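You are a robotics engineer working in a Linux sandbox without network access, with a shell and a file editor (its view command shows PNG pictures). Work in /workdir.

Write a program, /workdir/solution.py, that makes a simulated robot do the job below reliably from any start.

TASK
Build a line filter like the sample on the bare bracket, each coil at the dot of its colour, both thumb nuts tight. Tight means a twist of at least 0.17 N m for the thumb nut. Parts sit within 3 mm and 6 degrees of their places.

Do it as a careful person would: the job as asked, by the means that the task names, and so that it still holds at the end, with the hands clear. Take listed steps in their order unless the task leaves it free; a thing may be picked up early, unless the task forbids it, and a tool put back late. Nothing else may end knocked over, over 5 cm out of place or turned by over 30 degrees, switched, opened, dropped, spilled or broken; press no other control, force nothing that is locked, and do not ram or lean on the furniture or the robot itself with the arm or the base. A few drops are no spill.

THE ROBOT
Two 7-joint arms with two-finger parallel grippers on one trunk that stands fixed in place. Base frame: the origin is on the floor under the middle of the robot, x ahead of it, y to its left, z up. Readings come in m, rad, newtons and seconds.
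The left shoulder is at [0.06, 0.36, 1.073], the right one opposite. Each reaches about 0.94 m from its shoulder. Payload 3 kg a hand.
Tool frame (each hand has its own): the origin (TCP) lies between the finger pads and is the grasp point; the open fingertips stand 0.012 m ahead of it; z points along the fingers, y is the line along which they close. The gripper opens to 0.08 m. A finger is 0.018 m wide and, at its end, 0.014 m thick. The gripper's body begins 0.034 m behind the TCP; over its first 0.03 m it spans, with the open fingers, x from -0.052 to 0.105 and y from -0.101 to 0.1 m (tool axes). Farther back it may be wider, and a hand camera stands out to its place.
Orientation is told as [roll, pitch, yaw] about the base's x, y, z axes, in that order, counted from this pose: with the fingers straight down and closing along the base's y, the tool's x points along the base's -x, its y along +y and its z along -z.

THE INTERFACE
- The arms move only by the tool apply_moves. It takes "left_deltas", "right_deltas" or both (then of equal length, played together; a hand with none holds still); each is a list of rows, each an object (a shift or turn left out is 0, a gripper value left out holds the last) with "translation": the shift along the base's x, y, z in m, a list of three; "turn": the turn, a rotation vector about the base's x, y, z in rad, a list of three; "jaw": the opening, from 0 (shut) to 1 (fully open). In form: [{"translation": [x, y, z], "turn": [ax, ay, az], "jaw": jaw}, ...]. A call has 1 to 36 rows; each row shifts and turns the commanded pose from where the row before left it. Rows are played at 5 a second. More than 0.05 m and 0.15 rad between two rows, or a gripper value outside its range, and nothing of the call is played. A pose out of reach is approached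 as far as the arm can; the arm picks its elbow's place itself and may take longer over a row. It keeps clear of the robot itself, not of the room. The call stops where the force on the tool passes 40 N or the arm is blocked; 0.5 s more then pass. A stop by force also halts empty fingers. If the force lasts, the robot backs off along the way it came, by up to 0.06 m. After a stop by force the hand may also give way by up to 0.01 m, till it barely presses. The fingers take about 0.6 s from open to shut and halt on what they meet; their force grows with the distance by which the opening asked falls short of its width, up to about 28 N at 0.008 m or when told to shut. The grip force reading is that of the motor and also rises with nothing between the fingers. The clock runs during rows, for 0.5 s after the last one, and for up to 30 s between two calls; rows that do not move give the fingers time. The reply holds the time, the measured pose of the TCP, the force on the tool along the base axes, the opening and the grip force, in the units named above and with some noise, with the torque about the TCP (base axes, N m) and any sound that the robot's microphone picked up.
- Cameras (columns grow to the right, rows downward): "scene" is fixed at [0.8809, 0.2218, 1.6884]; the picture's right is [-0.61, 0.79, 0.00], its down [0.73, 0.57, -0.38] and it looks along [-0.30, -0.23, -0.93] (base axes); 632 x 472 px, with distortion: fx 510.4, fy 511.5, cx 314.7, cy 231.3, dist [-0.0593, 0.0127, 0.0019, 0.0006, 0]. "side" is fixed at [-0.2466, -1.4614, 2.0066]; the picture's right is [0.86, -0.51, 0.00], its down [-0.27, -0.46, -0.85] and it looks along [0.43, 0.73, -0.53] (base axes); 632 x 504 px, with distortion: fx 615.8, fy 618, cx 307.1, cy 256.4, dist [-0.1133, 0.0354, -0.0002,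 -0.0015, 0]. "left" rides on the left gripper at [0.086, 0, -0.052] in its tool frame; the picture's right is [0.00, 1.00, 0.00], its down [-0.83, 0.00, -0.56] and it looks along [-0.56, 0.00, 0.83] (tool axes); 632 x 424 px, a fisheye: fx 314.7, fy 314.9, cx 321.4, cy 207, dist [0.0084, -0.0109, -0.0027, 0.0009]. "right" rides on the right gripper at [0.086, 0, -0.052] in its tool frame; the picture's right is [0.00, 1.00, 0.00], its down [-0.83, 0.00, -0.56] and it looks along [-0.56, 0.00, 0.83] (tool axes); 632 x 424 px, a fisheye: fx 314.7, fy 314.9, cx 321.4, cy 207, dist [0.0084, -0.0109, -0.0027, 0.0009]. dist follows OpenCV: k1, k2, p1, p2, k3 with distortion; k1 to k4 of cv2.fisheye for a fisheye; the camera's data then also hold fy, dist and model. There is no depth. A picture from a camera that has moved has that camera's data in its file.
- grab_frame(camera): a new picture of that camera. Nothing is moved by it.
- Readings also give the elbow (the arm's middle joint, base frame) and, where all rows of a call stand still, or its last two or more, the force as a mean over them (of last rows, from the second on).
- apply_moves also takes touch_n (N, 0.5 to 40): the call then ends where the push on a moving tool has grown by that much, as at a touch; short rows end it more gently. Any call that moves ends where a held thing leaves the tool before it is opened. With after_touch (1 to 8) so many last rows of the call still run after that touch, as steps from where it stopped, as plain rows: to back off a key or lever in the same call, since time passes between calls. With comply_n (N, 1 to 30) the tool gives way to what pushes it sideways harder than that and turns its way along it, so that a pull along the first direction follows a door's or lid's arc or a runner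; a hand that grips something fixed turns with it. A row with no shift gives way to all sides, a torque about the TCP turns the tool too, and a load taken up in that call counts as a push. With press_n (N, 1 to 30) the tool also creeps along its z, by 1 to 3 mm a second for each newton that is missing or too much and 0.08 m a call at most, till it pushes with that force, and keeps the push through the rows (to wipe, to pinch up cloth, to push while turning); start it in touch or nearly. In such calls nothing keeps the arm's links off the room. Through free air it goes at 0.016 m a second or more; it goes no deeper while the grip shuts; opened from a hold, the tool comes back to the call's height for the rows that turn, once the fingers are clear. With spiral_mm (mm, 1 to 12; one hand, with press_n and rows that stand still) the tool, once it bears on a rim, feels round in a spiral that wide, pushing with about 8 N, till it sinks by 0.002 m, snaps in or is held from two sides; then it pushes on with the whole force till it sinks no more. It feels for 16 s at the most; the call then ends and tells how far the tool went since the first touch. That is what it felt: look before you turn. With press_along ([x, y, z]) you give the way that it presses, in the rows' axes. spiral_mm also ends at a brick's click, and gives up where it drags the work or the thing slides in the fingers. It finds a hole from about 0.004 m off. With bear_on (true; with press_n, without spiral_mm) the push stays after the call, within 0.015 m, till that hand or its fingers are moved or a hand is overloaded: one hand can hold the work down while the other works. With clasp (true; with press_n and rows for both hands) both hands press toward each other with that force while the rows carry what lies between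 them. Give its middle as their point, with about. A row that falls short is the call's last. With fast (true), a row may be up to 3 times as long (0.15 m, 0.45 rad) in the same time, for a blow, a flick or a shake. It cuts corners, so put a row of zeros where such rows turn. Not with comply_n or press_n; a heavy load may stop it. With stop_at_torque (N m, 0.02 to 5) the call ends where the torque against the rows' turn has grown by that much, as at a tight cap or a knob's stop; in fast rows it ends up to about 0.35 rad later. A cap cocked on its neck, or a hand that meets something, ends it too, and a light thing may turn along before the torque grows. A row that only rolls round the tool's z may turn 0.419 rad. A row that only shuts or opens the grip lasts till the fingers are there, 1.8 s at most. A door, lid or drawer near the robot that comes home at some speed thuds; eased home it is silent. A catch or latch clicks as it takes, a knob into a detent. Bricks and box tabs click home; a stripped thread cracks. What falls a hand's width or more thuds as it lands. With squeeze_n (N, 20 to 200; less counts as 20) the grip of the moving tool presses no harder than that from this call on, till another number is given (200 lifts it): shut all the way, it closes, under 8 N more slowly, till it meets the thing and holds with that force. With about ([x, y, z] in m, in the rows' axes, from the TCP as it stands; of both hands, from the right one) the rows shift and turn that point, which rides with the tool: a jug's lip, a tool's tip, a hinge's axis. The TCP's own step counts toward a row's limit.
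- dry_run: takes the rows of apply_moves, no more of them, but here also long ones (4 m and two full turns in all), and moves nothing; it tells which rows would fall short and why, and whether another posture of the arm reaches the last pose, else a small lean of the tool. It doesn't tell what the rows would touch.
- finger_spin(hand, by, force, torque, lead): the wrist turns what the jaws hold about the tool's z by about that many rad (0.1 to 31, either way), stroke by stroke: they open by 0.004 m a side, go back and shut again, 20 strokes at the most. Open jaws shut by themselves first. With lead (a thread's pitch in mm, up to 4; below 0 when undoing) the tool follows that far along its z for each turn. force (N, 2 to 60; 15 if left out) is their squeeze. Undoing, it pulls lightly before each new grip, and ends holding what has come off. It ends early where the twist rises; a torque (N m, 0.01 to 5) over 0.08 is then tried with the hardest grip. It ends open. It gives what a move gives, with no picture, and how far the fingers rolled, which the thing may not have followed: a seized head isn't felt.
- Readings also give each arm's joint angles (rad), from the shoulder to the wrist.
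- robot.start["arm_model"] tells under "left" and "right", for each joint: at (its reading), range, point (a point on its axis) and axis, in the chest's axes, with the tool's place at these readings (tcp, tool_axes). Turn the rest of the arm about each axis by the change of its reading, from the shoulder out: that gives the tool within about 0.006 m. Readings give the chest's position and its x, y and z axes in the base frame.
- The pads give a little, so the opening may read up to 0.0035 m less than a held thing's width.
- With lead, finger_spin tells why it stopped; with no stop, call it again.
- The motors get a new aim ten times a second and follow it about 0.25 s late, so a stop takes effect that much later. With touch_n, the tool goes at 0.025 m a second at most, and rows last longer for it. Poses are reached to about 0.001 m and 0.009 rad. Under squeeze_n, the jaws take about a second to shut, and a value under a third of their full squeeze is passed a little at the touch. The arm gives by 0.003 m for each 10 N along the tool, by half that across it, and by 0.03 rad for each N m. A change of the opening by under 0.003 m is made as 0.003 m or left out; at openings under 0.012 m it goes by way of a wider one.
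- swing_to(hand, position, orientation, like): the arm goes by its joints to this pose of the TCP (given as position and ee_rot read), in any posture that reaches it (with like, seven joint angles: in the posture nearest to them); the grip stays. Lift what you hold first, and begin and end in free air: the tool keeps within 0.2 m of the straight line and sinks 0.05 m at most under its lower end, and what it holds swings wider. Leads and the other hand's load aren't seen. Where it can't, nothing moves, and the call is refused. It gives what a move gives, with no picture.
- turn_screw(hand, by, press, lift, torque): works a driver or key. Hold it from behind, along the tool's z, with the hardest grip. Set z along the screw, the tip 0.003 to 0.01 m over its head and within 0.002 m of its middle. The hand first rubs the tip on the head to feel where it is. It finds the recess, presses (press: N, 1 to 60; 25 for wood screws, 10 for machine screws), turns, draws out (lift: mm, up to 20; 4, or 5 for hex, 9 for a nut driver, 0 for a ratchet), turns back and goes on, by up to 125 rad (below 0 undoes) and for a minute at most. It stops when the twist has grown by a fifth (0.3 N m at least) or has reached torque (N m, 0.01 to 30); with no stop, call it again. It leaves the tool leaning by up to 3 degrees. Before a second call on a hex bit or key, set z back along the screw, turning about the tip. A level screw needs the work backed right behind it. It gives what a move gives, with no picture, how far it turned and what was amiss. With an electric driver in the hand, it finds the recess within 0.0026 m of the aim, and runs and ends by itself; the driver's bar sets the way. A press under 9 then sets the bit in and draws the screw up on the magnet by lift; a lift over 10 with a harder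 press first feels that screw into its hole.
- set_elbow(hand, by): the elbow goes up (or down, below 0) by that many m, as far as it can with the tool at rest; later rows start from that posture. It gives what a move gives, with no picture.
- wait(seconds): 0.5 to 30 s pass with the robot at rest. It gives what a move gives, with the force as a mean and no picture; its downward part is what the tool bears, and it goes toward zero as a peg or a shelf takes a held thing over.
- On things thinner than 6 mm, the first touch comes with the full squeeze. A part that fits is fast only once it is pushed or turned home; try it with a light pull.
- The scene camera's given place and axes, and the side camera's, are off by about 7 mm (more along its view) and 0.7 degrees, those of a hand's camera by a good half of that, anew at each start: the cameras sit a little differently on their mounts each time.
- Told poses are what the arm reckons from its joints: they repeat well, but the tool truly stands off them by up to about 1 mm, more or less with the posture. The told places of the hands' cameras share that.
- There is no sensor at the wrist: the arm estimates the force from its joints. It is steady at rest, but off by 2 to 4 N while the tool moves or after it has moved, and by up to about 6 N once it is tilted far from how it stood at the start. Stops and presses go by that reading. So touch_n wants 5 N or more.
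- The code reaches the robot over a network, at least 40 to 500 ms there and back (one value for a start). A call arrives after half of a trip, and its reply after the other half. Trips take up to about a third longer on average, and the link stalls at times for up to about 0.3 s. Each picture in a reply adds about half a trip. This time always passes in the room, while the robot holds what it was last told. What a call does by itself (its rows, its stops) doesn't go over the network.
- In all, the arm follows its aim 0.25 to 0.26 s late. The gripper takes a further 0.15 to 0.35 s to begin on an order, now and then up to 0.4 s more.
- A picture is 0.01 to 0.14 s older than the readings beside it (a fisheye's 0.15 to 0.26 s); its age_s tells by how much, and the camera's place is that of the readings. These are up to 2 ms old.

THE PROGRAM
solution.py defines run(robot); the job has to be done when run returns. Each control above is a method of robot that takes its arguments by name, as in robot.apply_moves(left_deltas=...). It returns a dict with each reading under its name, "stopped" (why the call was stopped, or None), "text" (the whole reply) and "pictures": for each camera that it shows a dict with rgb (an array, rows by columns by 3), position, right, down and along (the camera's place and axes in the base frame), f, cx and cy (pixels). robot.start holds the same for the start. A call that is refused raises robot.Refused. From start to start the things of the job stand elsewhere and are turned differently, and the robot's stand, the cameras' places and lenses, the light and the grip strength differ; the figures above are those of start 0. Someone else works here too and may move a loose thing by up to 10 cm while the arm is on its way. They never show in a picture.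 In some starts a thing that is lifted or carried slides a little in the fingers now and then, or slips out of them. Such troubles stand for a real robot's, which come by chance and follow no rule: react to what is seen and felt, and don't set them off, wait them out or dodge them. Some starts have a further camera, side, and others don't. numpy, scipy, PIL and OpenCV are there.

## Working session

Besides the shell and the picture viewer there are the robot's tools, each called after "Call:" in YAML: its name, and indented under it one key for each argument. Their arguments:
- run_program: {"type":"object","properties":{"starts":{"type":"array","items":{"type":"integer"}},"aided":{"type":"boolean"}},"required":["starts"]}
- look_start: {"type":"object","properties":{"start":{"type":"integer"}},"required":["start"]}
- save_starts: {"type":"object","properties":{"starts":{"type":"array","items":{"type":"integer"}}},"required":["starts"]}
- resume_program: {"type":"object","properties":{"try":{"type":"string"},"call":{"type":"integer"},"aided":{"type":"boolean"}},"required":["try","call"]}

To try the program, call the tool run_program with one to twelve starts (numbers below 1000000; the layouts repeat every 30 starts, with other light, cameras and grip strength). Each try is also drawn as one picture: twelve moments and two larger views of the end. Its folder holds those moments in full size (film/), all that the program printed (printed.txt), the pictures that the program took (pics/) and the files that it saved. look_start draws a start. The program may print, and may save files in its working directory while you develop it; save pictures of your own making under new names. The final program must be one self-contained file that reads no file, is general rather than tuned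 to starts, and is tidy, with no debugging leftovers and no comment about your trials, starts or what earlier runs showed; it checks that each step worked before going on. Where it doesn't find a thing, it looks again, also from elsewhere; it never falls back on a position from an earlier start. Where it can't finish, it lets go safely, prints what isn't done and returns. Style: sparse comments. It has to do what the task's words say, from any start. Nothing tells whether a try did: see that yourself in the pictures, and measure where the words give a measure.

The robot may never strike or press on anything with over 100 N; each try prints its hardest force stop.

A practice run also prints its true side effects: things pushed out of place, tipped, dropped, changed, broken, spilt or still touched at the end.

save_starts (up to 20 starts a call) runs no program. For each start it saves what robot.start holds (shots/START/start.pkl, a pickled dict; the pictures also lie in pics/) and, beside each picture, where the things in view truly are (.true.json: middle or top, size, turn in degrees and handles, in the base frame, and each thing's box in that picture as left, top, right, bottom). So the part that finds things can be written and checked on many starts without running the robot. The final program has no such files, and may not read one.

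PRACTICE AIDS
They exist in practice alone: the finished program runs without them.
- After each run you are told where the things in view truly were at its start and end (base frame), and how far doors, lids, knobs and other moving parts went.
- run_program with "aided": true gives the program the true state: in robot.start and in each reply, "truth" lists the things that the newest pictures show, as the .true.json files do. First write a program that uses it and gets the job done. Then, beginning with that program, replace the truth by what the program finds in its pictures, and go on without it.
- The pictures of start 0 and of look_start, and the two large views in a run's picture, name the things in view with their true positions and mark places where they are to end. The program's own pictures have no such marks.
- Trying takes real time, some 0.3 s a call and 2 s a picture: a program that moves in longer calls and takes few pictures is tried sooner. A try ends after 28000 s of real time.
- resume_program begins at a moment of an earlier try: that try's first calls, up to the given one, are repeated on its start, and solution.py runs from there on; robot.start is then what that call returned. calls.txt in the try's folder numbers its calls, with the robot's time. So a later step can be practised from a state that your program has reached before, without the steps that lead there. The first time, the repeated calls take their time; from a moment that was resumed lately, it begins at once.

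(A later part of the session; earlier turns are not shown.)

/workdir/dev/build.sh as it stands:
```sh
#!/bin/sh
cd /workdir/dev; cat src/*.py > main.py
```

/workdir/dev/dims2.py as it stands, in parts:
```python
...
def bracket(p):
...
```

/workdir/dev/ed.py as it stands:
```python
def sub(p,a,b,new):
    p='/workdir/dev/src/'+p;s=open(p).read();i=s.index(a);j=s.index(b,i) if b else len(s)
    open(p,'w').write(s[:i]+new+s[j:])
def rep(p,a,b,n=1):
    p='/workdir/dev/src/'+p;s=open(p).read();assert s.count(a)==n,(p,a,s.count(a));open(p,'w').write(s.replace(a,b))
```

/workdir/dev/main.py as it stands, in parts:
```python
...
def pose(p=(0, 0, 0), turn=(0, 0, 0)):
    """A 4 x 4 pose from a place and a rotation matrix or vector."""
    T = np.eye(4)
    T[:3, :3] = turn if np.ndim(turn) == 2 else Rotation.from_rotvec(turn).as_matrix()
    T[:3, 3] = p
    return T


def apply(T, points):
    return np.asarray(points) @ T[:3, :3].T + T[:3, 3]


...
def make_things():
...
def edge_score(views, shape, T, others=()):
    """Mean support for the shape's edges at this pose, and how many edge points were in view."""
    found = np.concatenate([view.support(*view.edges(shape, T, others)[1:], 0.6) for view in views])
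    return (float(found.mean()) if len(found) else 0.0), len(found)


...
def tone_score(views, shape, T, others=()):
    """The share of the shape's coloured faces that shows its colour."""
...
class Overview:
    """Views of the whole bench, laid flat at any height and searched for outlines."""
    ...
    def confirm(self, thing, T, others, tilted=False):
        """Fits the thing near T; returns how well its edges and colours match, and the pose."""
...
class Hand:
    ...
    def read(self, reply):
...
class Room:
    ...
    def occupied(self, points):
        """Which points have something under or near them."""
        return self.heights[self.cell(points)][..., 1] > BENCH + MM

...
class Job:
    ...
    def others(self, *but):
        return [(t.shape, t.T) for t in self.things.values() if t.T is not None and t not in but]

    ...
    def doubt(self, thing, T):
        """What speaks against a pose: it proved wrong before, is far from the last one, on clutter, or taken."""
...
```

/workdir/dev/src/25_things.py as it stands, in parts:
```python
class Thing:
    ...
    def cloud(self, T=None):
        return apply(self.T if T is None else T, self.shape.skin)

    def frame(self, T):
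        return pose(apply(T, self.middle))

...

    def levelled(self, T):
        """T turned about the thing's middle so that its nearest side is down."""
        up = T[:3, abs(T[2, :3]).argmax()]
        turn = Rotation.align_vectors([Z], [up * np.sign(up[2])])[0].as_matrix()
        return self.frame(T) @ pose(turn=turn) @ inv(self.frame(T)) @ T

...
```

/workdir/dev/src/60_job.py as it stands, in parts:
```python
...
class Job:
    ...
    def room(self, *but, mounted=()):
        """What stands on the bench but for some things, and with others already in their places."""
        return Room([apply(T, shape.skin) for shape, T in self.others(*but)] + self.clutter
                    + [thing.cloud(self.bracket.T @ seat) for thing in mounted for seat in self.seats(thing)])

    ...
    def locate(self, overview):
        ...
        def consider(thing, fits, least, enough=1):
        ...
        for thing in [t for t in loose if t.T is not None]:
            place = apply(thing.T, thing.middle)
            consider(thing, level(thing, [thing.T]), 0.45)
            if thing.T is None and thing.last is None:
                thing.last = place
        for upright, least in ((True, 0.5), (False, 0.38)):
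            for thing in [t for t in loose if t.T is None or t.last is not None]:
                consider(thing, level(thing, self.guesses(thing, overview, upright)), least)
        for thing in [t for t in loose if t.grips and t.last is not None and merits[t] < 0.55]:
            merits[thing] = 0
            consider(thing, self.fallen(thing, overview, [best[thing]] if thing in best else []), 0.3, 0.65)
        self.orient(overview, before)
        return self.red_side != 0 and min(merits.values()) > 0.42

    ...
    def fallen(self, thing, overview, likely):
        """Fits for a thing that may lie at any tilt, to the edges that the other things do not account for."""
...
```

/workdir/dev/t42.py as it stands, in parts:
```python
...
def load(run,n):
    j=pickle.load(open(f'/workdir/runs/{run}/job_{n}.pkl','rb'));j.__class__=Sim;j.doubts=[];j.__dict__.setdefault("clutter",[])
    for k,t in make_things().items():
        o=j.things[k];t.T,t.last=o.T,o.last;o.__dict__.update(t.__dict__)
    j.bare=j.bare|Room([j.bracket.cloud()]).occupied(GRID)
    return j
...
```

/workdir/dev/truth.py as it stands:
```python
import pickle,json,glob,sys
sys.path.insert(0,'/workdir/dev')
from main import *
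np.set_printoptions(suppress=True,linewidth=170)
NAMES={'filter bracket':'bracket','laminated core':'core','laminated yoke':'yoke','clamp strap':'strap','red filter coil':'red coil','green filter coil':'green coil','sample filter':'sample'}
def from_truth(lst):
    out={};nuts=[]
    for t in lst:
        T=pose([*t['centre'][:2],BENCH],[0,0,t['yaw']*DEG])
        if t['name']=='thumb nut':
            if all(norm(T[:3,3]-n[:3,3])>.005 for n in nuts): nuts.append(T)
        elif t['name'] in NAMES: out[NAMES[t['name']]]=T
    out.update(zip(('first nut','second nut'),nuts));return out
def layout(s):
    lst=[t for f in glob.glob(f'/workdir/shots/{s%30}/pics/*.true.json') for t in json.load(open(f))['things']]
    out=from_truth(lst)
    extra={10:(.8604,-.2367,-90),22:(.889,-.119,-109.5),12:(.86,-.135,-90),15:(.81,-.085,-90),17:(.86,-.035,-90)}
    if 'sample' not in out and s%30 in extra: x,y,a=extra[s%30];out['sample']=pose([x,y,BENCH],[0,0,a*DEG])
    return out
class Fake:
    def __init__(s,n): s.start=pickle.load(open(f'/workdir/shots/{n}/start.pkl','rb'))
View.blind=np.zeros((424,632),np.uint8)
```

View /workdir/dev/v.png

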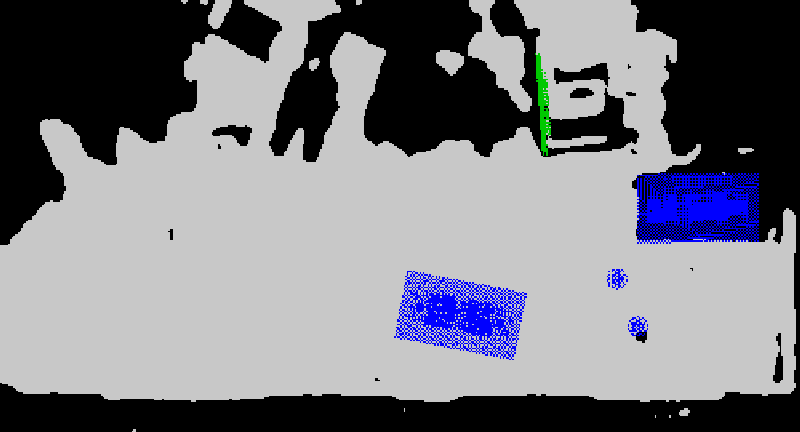

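```bash
cd /workdir/dev; export OMP_NUM_THREADS=1; python - <<'E'
from ed import *
sub('25_things.py','''    def levelled(self''','''        return self.frame(T) @ pose(turn=turn)''','''    def levelled(self, T):
        """T turned about the thing's middle into the nearest of the ways that it rests."""
        ups = np.array([T[:3, :3] @ (rest @ S)[2, :3] for rest in self.rests for S in self.twins])
        turn = Rotation.align_vectors([Z], [ups[ups[:, 2].argmax()]])[0].as_matrix()
''')
rep('60_job.py',"""        for thing in [t for t in loose if t.grips and t.last is not None and merits[t] < 0.55]:
            merits[thing] = 0
            consider(thing, self.fallen(thing, overview, [best[thing]] if thing in best else []), 0.3, 0.65)
""","""        for thing in [t for t in loose if t.grips and t.last is not None and merits[t] < 0.55]:
            if merits[thing] < 0.47 or self.room(thing).occupied(thing.cloud()).any():
                merits[thing] = 0
                consider(thing, self.fallen(thing, overview, [best[thing]] if thing in best else []), 0.3, 0.65)
""")
E
sh build.sh; sed -i 's/timeout//' /dev/null; (timeout 575 python t35.py flat 0 > a.txt 2>&1 &) ; timeout 575 python t35.py flat 1 > b.txt 2>&1; cat a.txt b.txt | awk '{print $1,$2,$3,$5,$7,$9,$10,$11,$12}' | cut -c6-100
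```

```text
024_12_42_firstnut 180 True 0.79/x0.34 0.00/x0.00 0mm 0deg [] 7s
026_3016_19_redcoil 90 True 0.62/x0.34 0.00/x0.00 1mm 90deg [] 132s
026_3018_26_core 90 True 0.58/x0.26 0.00/x0.00 2mm 90deg [] 16s
026_3019_26_core 90 True 0.55/x0.28 0.00/x0.00 1mm 90deg [] 18s
026_3020_19_core 90 True 0.56/x0.30 0.00/x0.00 0mm 90deg [] 20s
026_3020_19_yoke 90 True 0.50/x0.38 0.00/x0.00 1mm 90deg [] 20s
026_3020_77_redcoil 90 True 0.59/x0.53 0.00/x0.00 1mm 90deg [] 9s
026_3021_18_redcoil 90 True 0.60/x0.50 0.00/x0.00 0mm 90deg [] 17s
026_3023_27_core 90 True 0.58/x0.32 0.00/x0.00 1mm 90deg [] 18s
026_3023_73_firstnut 180 False 0.79/x0.35 0.00/x0.00 1mm 0deg [] 11s
026_4044_42_greencoil 90 True 0.69/x0.20 0.00/x0.00 1mm 90deg [] 8s
026_4045_34_redcoil 90 True 0.56/x0.36 0.00/x0.00 0mm 90deg [] 8s
031_6001_39_strap 180 False 0.56/x0.43 0.00/x0.00 1mm 180deg [] 11s
031_6003_52_firstnut 180 False 0.74/x0.33 0.00/x0.00 2mm 0deg [] 10s
031_6007_20_redcoil 90 True 0.58/x0.42 0.00/x0.00 0mm 90deg [] 8s
031_6014_23_greencoil 90 False 0.62/x0.01 0.00/x0.00 0mm 90deg [] 13s
031_6018_30_redcoil 90 True 0.53/x0.47 0.00/x0.00 1mm 90deg [] 9s
032_6014_23_greencoil 90 True 0.62/x0.00 0.00/x0.00 1mm 90deg [] 7s
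032_6018_17_core 90 True 0.69/x0.37 0.00/x0.00 1mm 90deg [] 11s
032_6018_52_greencoil 90 True 0.68/x0.00 0.00/x0.00 0mm 90deg [] 8s
032_6018_75_yoke 90 True 0.62/x0.44 0.00/x0.00 1mm 90deg [] 7s
024_7_36_yoke 90 True 0.60/x0.41 0.00/x0.00 1mm 90deg [] 8s
026_3016_19_strap 180 True 0.60/x0.41 0.62/x0.68 36mm 78deg [] 124s
026_3018_44_core 90 True 0.56/x0.25 0.00/x0.00 1mm 90deg [] 14s
026_3019_35_core 90 True 0.63/x0.29 0.00/x0.00 1mm 90deg [] 11s
026_3020_19_redcoil 90 True 0.60/x0.54 0.00/x0.00 0mm 90deg [] 25s
026_3020_68_redcoil 90 True 0.57/x0.54 0.00/x0.00 1mm 90deg [] 9s
026_3021_18_core 90 True 0.67/x0.32 0.00/x0.00 1mm 90deg [] 16s
026_3021_27_core 90 True 0.69/x0.29 0.00/x0.00 1mm 90deg [] 11s
026_3023_27_redcoil 90 True 0.63/x0.34 0.00/x0.00 1mm 90deg [] 19s
026_4044_17_core 90 True 0.66/x0.42 0.00/x0.00 0mm 90deg [] 10s
026_4045_21_redcoil 90 True 0.67/x0.33 0.00/x0.00 1mm 90deg [] 8s
031_6001_23_greencoil 90 False 0.62/x0.27 0.00/x0.00 1mm 90deg [] 13s
031_6003_17_core 90 False 0.58/x0.40 0.00/x0.00 1mm 90deg [] 15s
031_6005_32_greencoil 90 True 0.62/x0.19 0.00/x0.00 1mm 90deg [] 13s
031_6009_26_core 90 True 0.00/x0.33 0.60/x0.41 1mm 90deg [] 60s
031_6018_17_core 90 True 0.63/x0.23 0.00/x0.00 1mm 90deg [] 17s
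032_6009_130_secondnut 180 True 0.67/x0.35 0.00/x0.00 1mm 180deg [] 6s
032_6014_32_greencoil 90 False 0.66/x0.18 0.00/x0.00 1mm 90deg [] 13s
032_6018_42_greencoil 90 True 0.69/x0.40 0.00/x0.00 1mm 90deg [] 8s
032_6018_65_yoke 90 True 0.51/x0.46 0.51/x0.51 1mm 90deg [] 44s
032_6024_87_firstnut 90 True 0.49/x0.33 0.49/x0.19 1mm 90deg [] 40ssed: couldn't edit /dev/null: not a regular file
```

```bash
cd /workdir/dev; export OMP_NUM_THREADS=1; (timeout 575 python t35.py odd 0 > a.txt 2>&1 &) ; timeout 575 python t35.py odd 1 > b.txt 2>&1; cat a.txt b.txt | awk '{print $1,$2,$3,$5,$7,$9,$10,$11,$12}' | cut -c5-100
```

```text
024_12_68_firstnut 145 True 0.00/x0.34 0.62/x0.36 1mm 145deg [] 42s
026_3021_68_strap 5 True 0.59/x0.36 0.00/x0.00 3mm 0deg [] 5s
026_4047_51_firstnut 0 True 0.80/x0.37 0.80/x0.38 1mm 0deg [] 27s
031_6005_142_secondnut 0 True 0.81/x0.45 0.81/x0.00 2mm 0deg [] 32s
031_6005_90_secondnut 0 True 0.83/x0.49 0.83/x0.00 2mm 0deg [] 32s
031_6009_62_firstnut 40 True 0.00/x0.35 0.00/x0.37 6mm 9deg [] 41s
031_6009_96_firstnut 13 True 0.79/x0.34 0.00/x0.00 2mm 0deg [] 11s
031_6018_43_greencoil 17 True 0.00/x0.17 0.00/x0.00 7mm 0deg [] 9s
031_6024_77_firstnut 0 True 0.81/x0.35 0.81/x0.36 1mm 0deg [] 29s
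032_6009_82_secondnut 174 True 0.71/x0.36 0.74/x0.34 1mm 0deg [] 30s
032_6014_103_firstnut 0 False 0.71/x0.37 0.71/x0.40 0mm 0deg [] 35s
032_6018_97_strap 31 False 0.00/x0.43 0.62/x0.43 1mm 29deg [] 64s
026_3016_19_core 4 True 0.34/x0.28 0.50/x0.25 1mm 4deg [] 112s
026_4045_47_greencoil 9 False 0.00/x0.01 0.77/x0.00 1mm 171deg [] 34s
026_4049_32_firstnut 0 True 0.81/x0.35 0.81/x0.33 1mm 0deg [] 29s
031_6005_69_firstnut 0 False 0.82/x0.38 0.82/x0.39 1mm 0deg [] 33s
031_6007_78_firstnut 0 True 0.75/x0.32 0.74/x0.29 1mm 0deg [] 27s
031_6009_87_firstnut 29 True 0.62/x0.34 0.00/x0.00 3mm 0deg [] 9s
031_6014_52_firstnut 0 False 0.00/x0.72 0.00/x0.00 14mm 0deg [] 13s
031_6018_92_strap 31 True 0.00/x0.49 0.61/x0.48 2mm 29deg [] 58s
032_6009_52_firstnut 0 True 0.85/x0.35 0.86/x0.34 1mm 0deg [] 31s
032_6009_92_strap 16 True 0.47/x0.46 0.53/x0.48 2mm 0deg [] 62s
032_6014_85_firstnut 54 True 0.00/x0.37 0.69/x0.40 1mm 54deg [] 46s
```

```bash
cd /workdir/dev; export OMP_NUM_THREADS=1; cat > t52.py <<'E'
import sys;sys.argv=['',sys.argv[1],'0']
exec(open('t35.py').read())
print(t['centre'],(apply(inv(j.bracket.T),t['centre'])*1e3).round())
for r in sorted(mine,key=lambda r:-r[2])[:5]:
    views=min(groups,key=lambda g: np.mean([norm(v.eye-r[3][:3,3]) for v in g]))
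    print(r[1],round(r[2],2),(apply(inv(j.bracket.T),apply(r[3],th.middle))*1e3).round(),r[3][2,:3].round(1),edge_score(views,th.shape,r[3],j.others(th)),j.doubt(th,r[3]))
E
(python t52.py odd_031_6018_43_green > a.txt &); python t52.py odd_031_6014_52; sleep 3; cat a.txt
```

```text
odd_031_6014_52_firstnut 0 False  flat 0.00/x0.72 tilt 0.00/x0.00 -> 14mm 0deg [] 13s
[0.689, 0.231, 0.78] [-25.  35.  20.]
False 0.72 [-21.  35.   7.] [-0. -0.  1.] (0.7334169067291035, 53) 1.0
False 0.36 [-344.  125.    7.] [-0. -0.  1.] (0.3601119588918503, 247) 0.12
False 0.29 [-348.  127.    7.] [-0.  0. -1.] (0.29498233712351346, 315) 0.12
False 0.28 [-32. 338.   7.] [0. 0. 1.] (0.31451198382802537, 232) 0.12
False 0.21 [-39. 341.   7.] [ 0. -0. -1.] (0.3034154973403892, 308) 0.12
odd_031_6018_43_greencoil 17 True  flat 0.00/x0.17 tilt 0.00/x0.00 -> 7mm 0deg [] 9s
[0.7, 0.105, 0.784] [-2. 87. 24.]
False 0.55 [-8. 85. 20.] [-0. -0.  1.] (0.5450528132237858, 758) 0.0
False 0.23 [-7. 82. 20.] [-0.  1.  0.] (0.2272077503462986, 648) 0.0
False 0.17 [-220.  377.   20.] [-0. -0.  1.] (0.17424781179404705, 740) 0.12
False 0.0 [162. 156.  16.] [-1.  0.  0.] (0.09930268061817629, 778) 0.12
False 0.0 [181. 155.  16.] [-1. -0.  0.] (0.07739576106158882, 696) 0.12
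```

```bash
cd /workdir/dev; export OMP_NUM_THREADS=1; cat > t53.py <<'E'
from truth import *
seen=set()
for f in sorted(glob.glob('cases/*.pkl')):
    key=f.split('_')[1:3]
    if tuple(key) in seen and '6014' not in f: continue
    seen.add(tuple(key))
    tag,groups,W,name,t=pickle.load(open(f,'rb'));TH=make_things();o=Overview(groups);s=''
    for n,T in W.items():
        if T is None or n==name or (n not in('bracket','sample') and T[2,3]>.77): continue
        oth=[(TH[k].shape,P) for k,P in W.items() if P is not None and k!=n]
        m,P=o.confirm(TH[n],T,oth)
        if m<.5 or n=='bracket':
            views=min(groups,key=lambda g: np.mean([norm(v.eye-T[:3,3]) for v in g]))
            s+=f' {n[:4]} {m:.2f}(e{edge_score(views,TH[n].shape,P,oth)[0]:.2f} t{tone_score(views,TH[n].shape,P,oth):.2f})'
    print(f[6:-4][-22:],s)
E
timeout 500 python t53.py
```

```text
lat_024_12_42_firstnut  brac 0.50(e0.64 t0.47)
flat_024_7_36_yoke  brac 0.55(e0.68 t0.48)
at_026_3016_19_redcoil  brac 0.67(e0.67 t0.65)
flat_026_3018_26_core  brac 0.70(e0.70 t0.65)
flat_026_3019_26_core  brac 0.44(e0.72 t0.37)
flat_026_3020_19_core  brac 0.53(e0.66 t0.49)
flat_026_3021_18_core  brac 0.62(e0.69 t0.54)
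flat_026_3023_27_core  brac 0.53(e0.69 t0.47)
flat_026_4044_17_core  brac 0.69(e0.70 t0.59)
at_026_4045_21_redcoil  brac 0.61(e0.70 t0.53)
_031_6001_23_greencoil  brac 0.31(e0.69 t0.27)
flat_031_6003_17_core  brac 0.38(e0.69 t0.33) yoke 0.50(e0.54 t0.55)
_031_6005_32_greencoil  brac 0.44(e0.67 t0.39)
at_031_6007_20_redcoil  brac 0.52(e0.66 t0.47) stra 0.49(e0.49 t1.00)
flat_031_6009_26_core  brac 0.51(e0.70 t0.44)
_031_6014_23_greencoil  brac 0.39(e0.72 t0.32)
flat_031_6018_17_core  brac 0.63(e0.63 t0.61) gree 0.21(e0.21 t0.28) stra 0.50(e0.50 t1.00)
032_6009_130_secondnut  brac 0.69(e0.72 t0.58)
_032_6014_23_greencoil  brac 0.46(e0.70 t0.39)
_032_6014_32_greencoil  brac 0.41(e0.70 t0.35)
flat_032_6018_17_core  brac 0.63(e0.63 t0.63) stra 0.49(e0.49 t1.00)
t_032_6024_87_firstnut  brac 0.59(e0.68 t0.52)
d_026_4047_51_firstnut  brac 0.48(e0.60 t0.48)
d_026_4049_32_firstnut  brac 0.49(e0.68 t0.43)
d_031_6014_52_firstnut  brac 0.39(e0.69 t0.34)
d_031_6024_77_firstnut  brac 0.60(e0.63 t0.58)
_032_6014_103_firstnut  brac 0.42(e0.71 t0.35)
d_032_6014_85_firstnut  brac 0.51(e0.70 t0.44)
```

```bash
cd /workdir/dev; wc -l src/*.py; cat src/35_finding.py
```

```text
   70 src/10_geometry.py
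  202 src/20_shapes.py
   96 src/25_things.py
  274 src/30_vision.py
  177 src/35_finding.py
  171 src/40_hand.py
  209 src/50_plan.py
  618 src/60_job.py
 1817 total
# ---------------------------------------------------------------- finding things

CELL, LEVEL = 2 * MM, 3 * MM
CORNER, SIZE = (0.48, -0.38), (0.54, 1.0)
GRID = level_grid(CORNER, SIZE, CELL, BENCH)


def looks_like(tone, colours):
    """Which colours, relative to the bench's own, fit the tone."""
    r, g, b = np.moveaxis(colours, -1, 0)
    return {'red': (r > 1.4 * g) & (b > 0.75 * g), 'green': (g > 1.15 * r) & (g > 0.9 * b),
            'iron': (g < 0.72) & (r < 1.4 * g) & (r > 0.8 * g) & (b < 1.35 * g),
            'board': (g < 0.8) & (r > 1.08 * g), 'brass': (b < 0.8 * r) & (r < 1.8 * g) & (r > 0.3),
            'steel': (g > 0.3) & (r < 1.25 * g) & (b > 0.85 * g)}[tone]


def tone_score(views, shape, T, others=()):
    """The share of the shape's coloured faces that shows its colour."""
    shares = []
    for tone in set(shape.tones) - {''}:
        points, fits = shape.skin[shape.tones == tone], []
        for view in views:
            front = apply(T, points[~shape.hides(points, apply(inv(T), view.eye))])
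            fits += [looks_like(tone, view.colours(front[view.sees(front, others)]))]
        shares.append(np.concatenate(fits).sum() / (sum(map(len, fits)) + 1))
    return np.mean(shares)


def edge_layer(views, corner, size, z):
    """The mean edge field, as complex numbers, of the views laid flat at height z."""
    fine = level_grid(np.subtract(corner, CELL / 4), size, CELL / 2, z)
    total, weight = 0, 0.5
    for view in views:
        rgb, seen = view.laid_flat(fine)
        total = total + edge_field(rgb) * seen[..., None]
        weight = weight + seen
    field = cv2.GaussianBlur(np.float32(total / weight[..., None]), (0, 0), 1)
    field = cv2.resize(field, None, fx=0.5, fy=0.5, interpolation=cv2.INTER_AREA)
    return field[..., 0] + 1j * field[..., 1]


def tone_layer(views, tone, grid):
    """The share of the views that show the tone at each point of a grid."""
    flat = [view.laid_flat(grid) for view in views]
    fits = [looks_like(tone, rgb / view.white) & seen for view, (rgb, seen) in zip(views, flat)]
    return np.float32(np.sum(fits, 0) / (np.sum([seen for _, seen in flat], 0) + 0.1))


def bare_bench(groups, corner, size):
    """The cells in which two views of a group agree on the bench's grain."""
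    def blur(image, sigma):
        return cv2.GaussianBlur(np.float32(image), (0, 0), sigma)

    fine = level_grid(corner, size, 1.25 * MM, BENCH)
    match = np.zeros(fine.shape[:2], np.float32)
    for group in groups:
        grains = []
        for view in group:
            rgb, seen = view.laid_flat(fine)
            grey = np.log(rgb.mean(2) + 20)
            grain = blur(grey, 0.9) - blur(grey, 4)
            seen &= rgb[..., 1] > view.white[1] / 2
            grains.append(seen * grain / np.sqrt(blur(grain ** 2, 3) + 0.004 ** 2))
        for a, b in itertools.combinations(grains, 2):
            match = np.maximum(match, blur(a * b, 5))
    return cv2.resize(match, [int(s / CELL) for s in size[::-1]], interpolation=cv2.INTER_AREA) > 0.35


def from_above(shape, T, steepest):
    """The edges seen from above, where they lie and, as complex numbers, how they face."""
    eye = apply(inv(T), [0.1, 0.1, 50])
    edges = shape.outline(eye)
    points, along = apply(T, edges[:, :3]), edges[:, 3:] @ T[:3, :3].T
    seen = ~shape.hides(apply(inv(T), points + MM * Z), eye, 0.5 * MM) & (abs(along[:, 2]) < steepest)
    return points[seen], (along[seen, 0] - 1j * along[seen, 1]) ** 2


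def thinned(points, count):
    return points[np.linspace(0, len(points) - 1, min(count, len(points))).astype(int)]


class Overview:
    """Views of the whole bench, laid flat at any height and searched for outlines."""

    def __init__(self, groups):
        self.groups = groups
        self.views = [view for group in groups for view in group]
        self.spectra = {}

    def without(self, known):
        return Overview([[view.without(known) for view in group] for group in self.groups])

    def spectrum(self, level):
        if level not in self.spectra:
            self.spectra[level] = fft2(edge_layer(self.views, CORNER, SIZE, BENCH + level * LEVEL))
        return self.spectra[level]

    def candidates(self, shape, rest, period, count):
        """Poses of the shape, lying on the bench as in rest, at which its upper edges match best."""
        points, facing = from_above(shape, rest, 0.1)
        levels = np.rint(points[:, 2] / LEVEL)
        best, best_yaw = np.zeros((2, *GRID.shape[:2]))
        for yaw in np.arange(0, period, 1.4 * CELL / norm(points[:, :2], axis=1).max()):
            cells = np.rint(apply(pose(turn=yaw * Z), points)[:, :2] / CELL).astype(int)
            total = 0
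            for level in set(levels):
                here, stamp = levels == level, np.zeros(best.shape, np.complex64)
                np.add.at(stamp, tuple(cells[here].T), facing[here] * np.exp(-2j * yaw))
                total = total + self.spectrum(level) * fft2(stamp).conj()
            score = ifft2(total).real
            best_yaw[score > best] = yaw
            best = np.maximum(best, score)
        peaks = np.argwhere((best == maximum_filter(best, 11)) & (best > 0))
        peaks = peaks[np.argsort(-best[tuple(peaks.T)])[:count]]
        return [pose(GRID[i, j], best_yaw[i, j] * Z) @ rest for i, j in peaks]

    def strewn(self, thing, room, count):
        """The best-matching poses at any tilt near where the thing was last, resting on what stands there."""
        shape, views = thing.shape, self.views
        corner, size = thing.last[:2] - 0.2, (0.4, 0.4)
        grid = level_grid(corner, size, CELL, BENCH)
        heights, taken = np.arange(60) * LEVEL, ~bare_bench(self.groups, corner, size)
        edges = np.array([edge_layer(views, corner, size, BENCH + z) for z in heights])
        tones = np.array([tone_layer(views, max(shape.tones), grid + z * Z) * taken for z in heights])
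        floor = np.float32(-room.gaps(grid.reshape(-1, 3))[:, 0]).reshape(taken.shape)
        floor = cv2.erode(floor, np.ones((4, 4))).clip(0, 0.105)
        columns = (norm(grid[..., :2] - thing.last[:2], axis=2) < 0.13) & (tones[:35].max(0) > 0.5)
        columns = np.flatnonzero(cv2.dilate(np.uint8(columns), np.ones((3, 3))))

        def steps(points):
            return (np.rint(points / [CELL, CELL, LEVEL]).astype(int) @ [len(grid), 1, floor.size])[:, None]

        found = []
        for rest in thing.tilts() if len(columns) else ():
            points, facing = (thinned(part, 60) for part in from_above(shape, rest, 0.75))
            from_below, from_top = (~shape.hides(shape.skin, apply(inv(rest), z * Z)) for z in (-50, 50))
            under = thinned(thing.cloud(rest)[from_below], 50)
            faces = thinned(thing.cloud(rest)[from_top & (shape.tones != '')], 12)
            for yaw in np.arange(0, 2 * np.pi, 2.6 * CELL / thing.radius):
                P = pose(turn=yaw * Z)
                lift = floor.take(columns + steps(apply(P, under) * [1, 1, 0])) - np.float32(under[:, 2:])
                lift = lift.max(0).clip(0)
                cells = columns + np.rint(lift / LEVEL).astype(int) * floor.size
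                tone = tones.take(cells + steps(apply(P, faces)), mode='clip').sum(0) / 12
                likely = np.argsort(-tone)[:600]
                seen = edges.take(cells[likely] + steps(apply(P, points)), mode='clip')
                score = (np.complex64(facing * np.exp(-2j * yaw)).conj() @ seen).real
                score *= np.minimum(1, tone[likely] / 0.6) / len(points)
                best = likely[score.argmax()]
                found.append((score.max(), shifted(P @ rest, grid.reshape(-1, 3)[columns[best]] + lift[best] * Z)))
        poses = []
        for _, T in sorted(found, key=lambda item: -item[0]):
            if len(poses) < count and not any(thing.lies_alike(T, other, 4 * MM, 0.25) for other in poses):
                poses.append(T)
        return poses

    def confirm(self, thing, T, others, tilted=False):
        """Fits the thing near T; returns how well its edges and colours match, and the pose."""
        views = min(self.groups, key=lambda group: np.mean([norm(view.eye - T[:3, 3]) for view in group]))
        turn = 0.06 * (not thing.spins(T))
        T = search(views, thing.shape, T, thing.frame(T), [3 * MM, 3 * MM, 0, 0, 0, turn], others)
        for spread in [[3 * MM] * 3 + [0.15] * 3] * 2 if tilted else [[2 * MM, 2 * MM, 0.3 * MM, 1e-4, 1e-4, 0.03]]:
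            T = refine(views, thing.shape, T, thing.frame(T), spread, others)
        score, count = edge_score(views, thing.shape, T, others)
        tone = tone_score(views, thing.shape, T, others) / (0.15 if 'coil' in thing.name else 0.6)
        return score * min(1, count / 60) * min(1, tone), T

    def dot_contrast(self, T, others):
        """How much redder the spot of the dot at +x is than that at -x, on a bracket at T."""
        redness = []
        for x in (LEG_X, -LEG_X):
            points = apply(T, np.c_[ring(3, x, DOT_Y, 8), np.full(8, 14)] * MM)
            r, g, _ = np.vstack([view.colours(points[view.sees(points, others)]) for view in self.views]).T
            redness.append(np.median((r - g) / (r + g + 0.01)) if len(r) else np.nan)
        return np.nan_to_num(redness[0] - redness[1])
```

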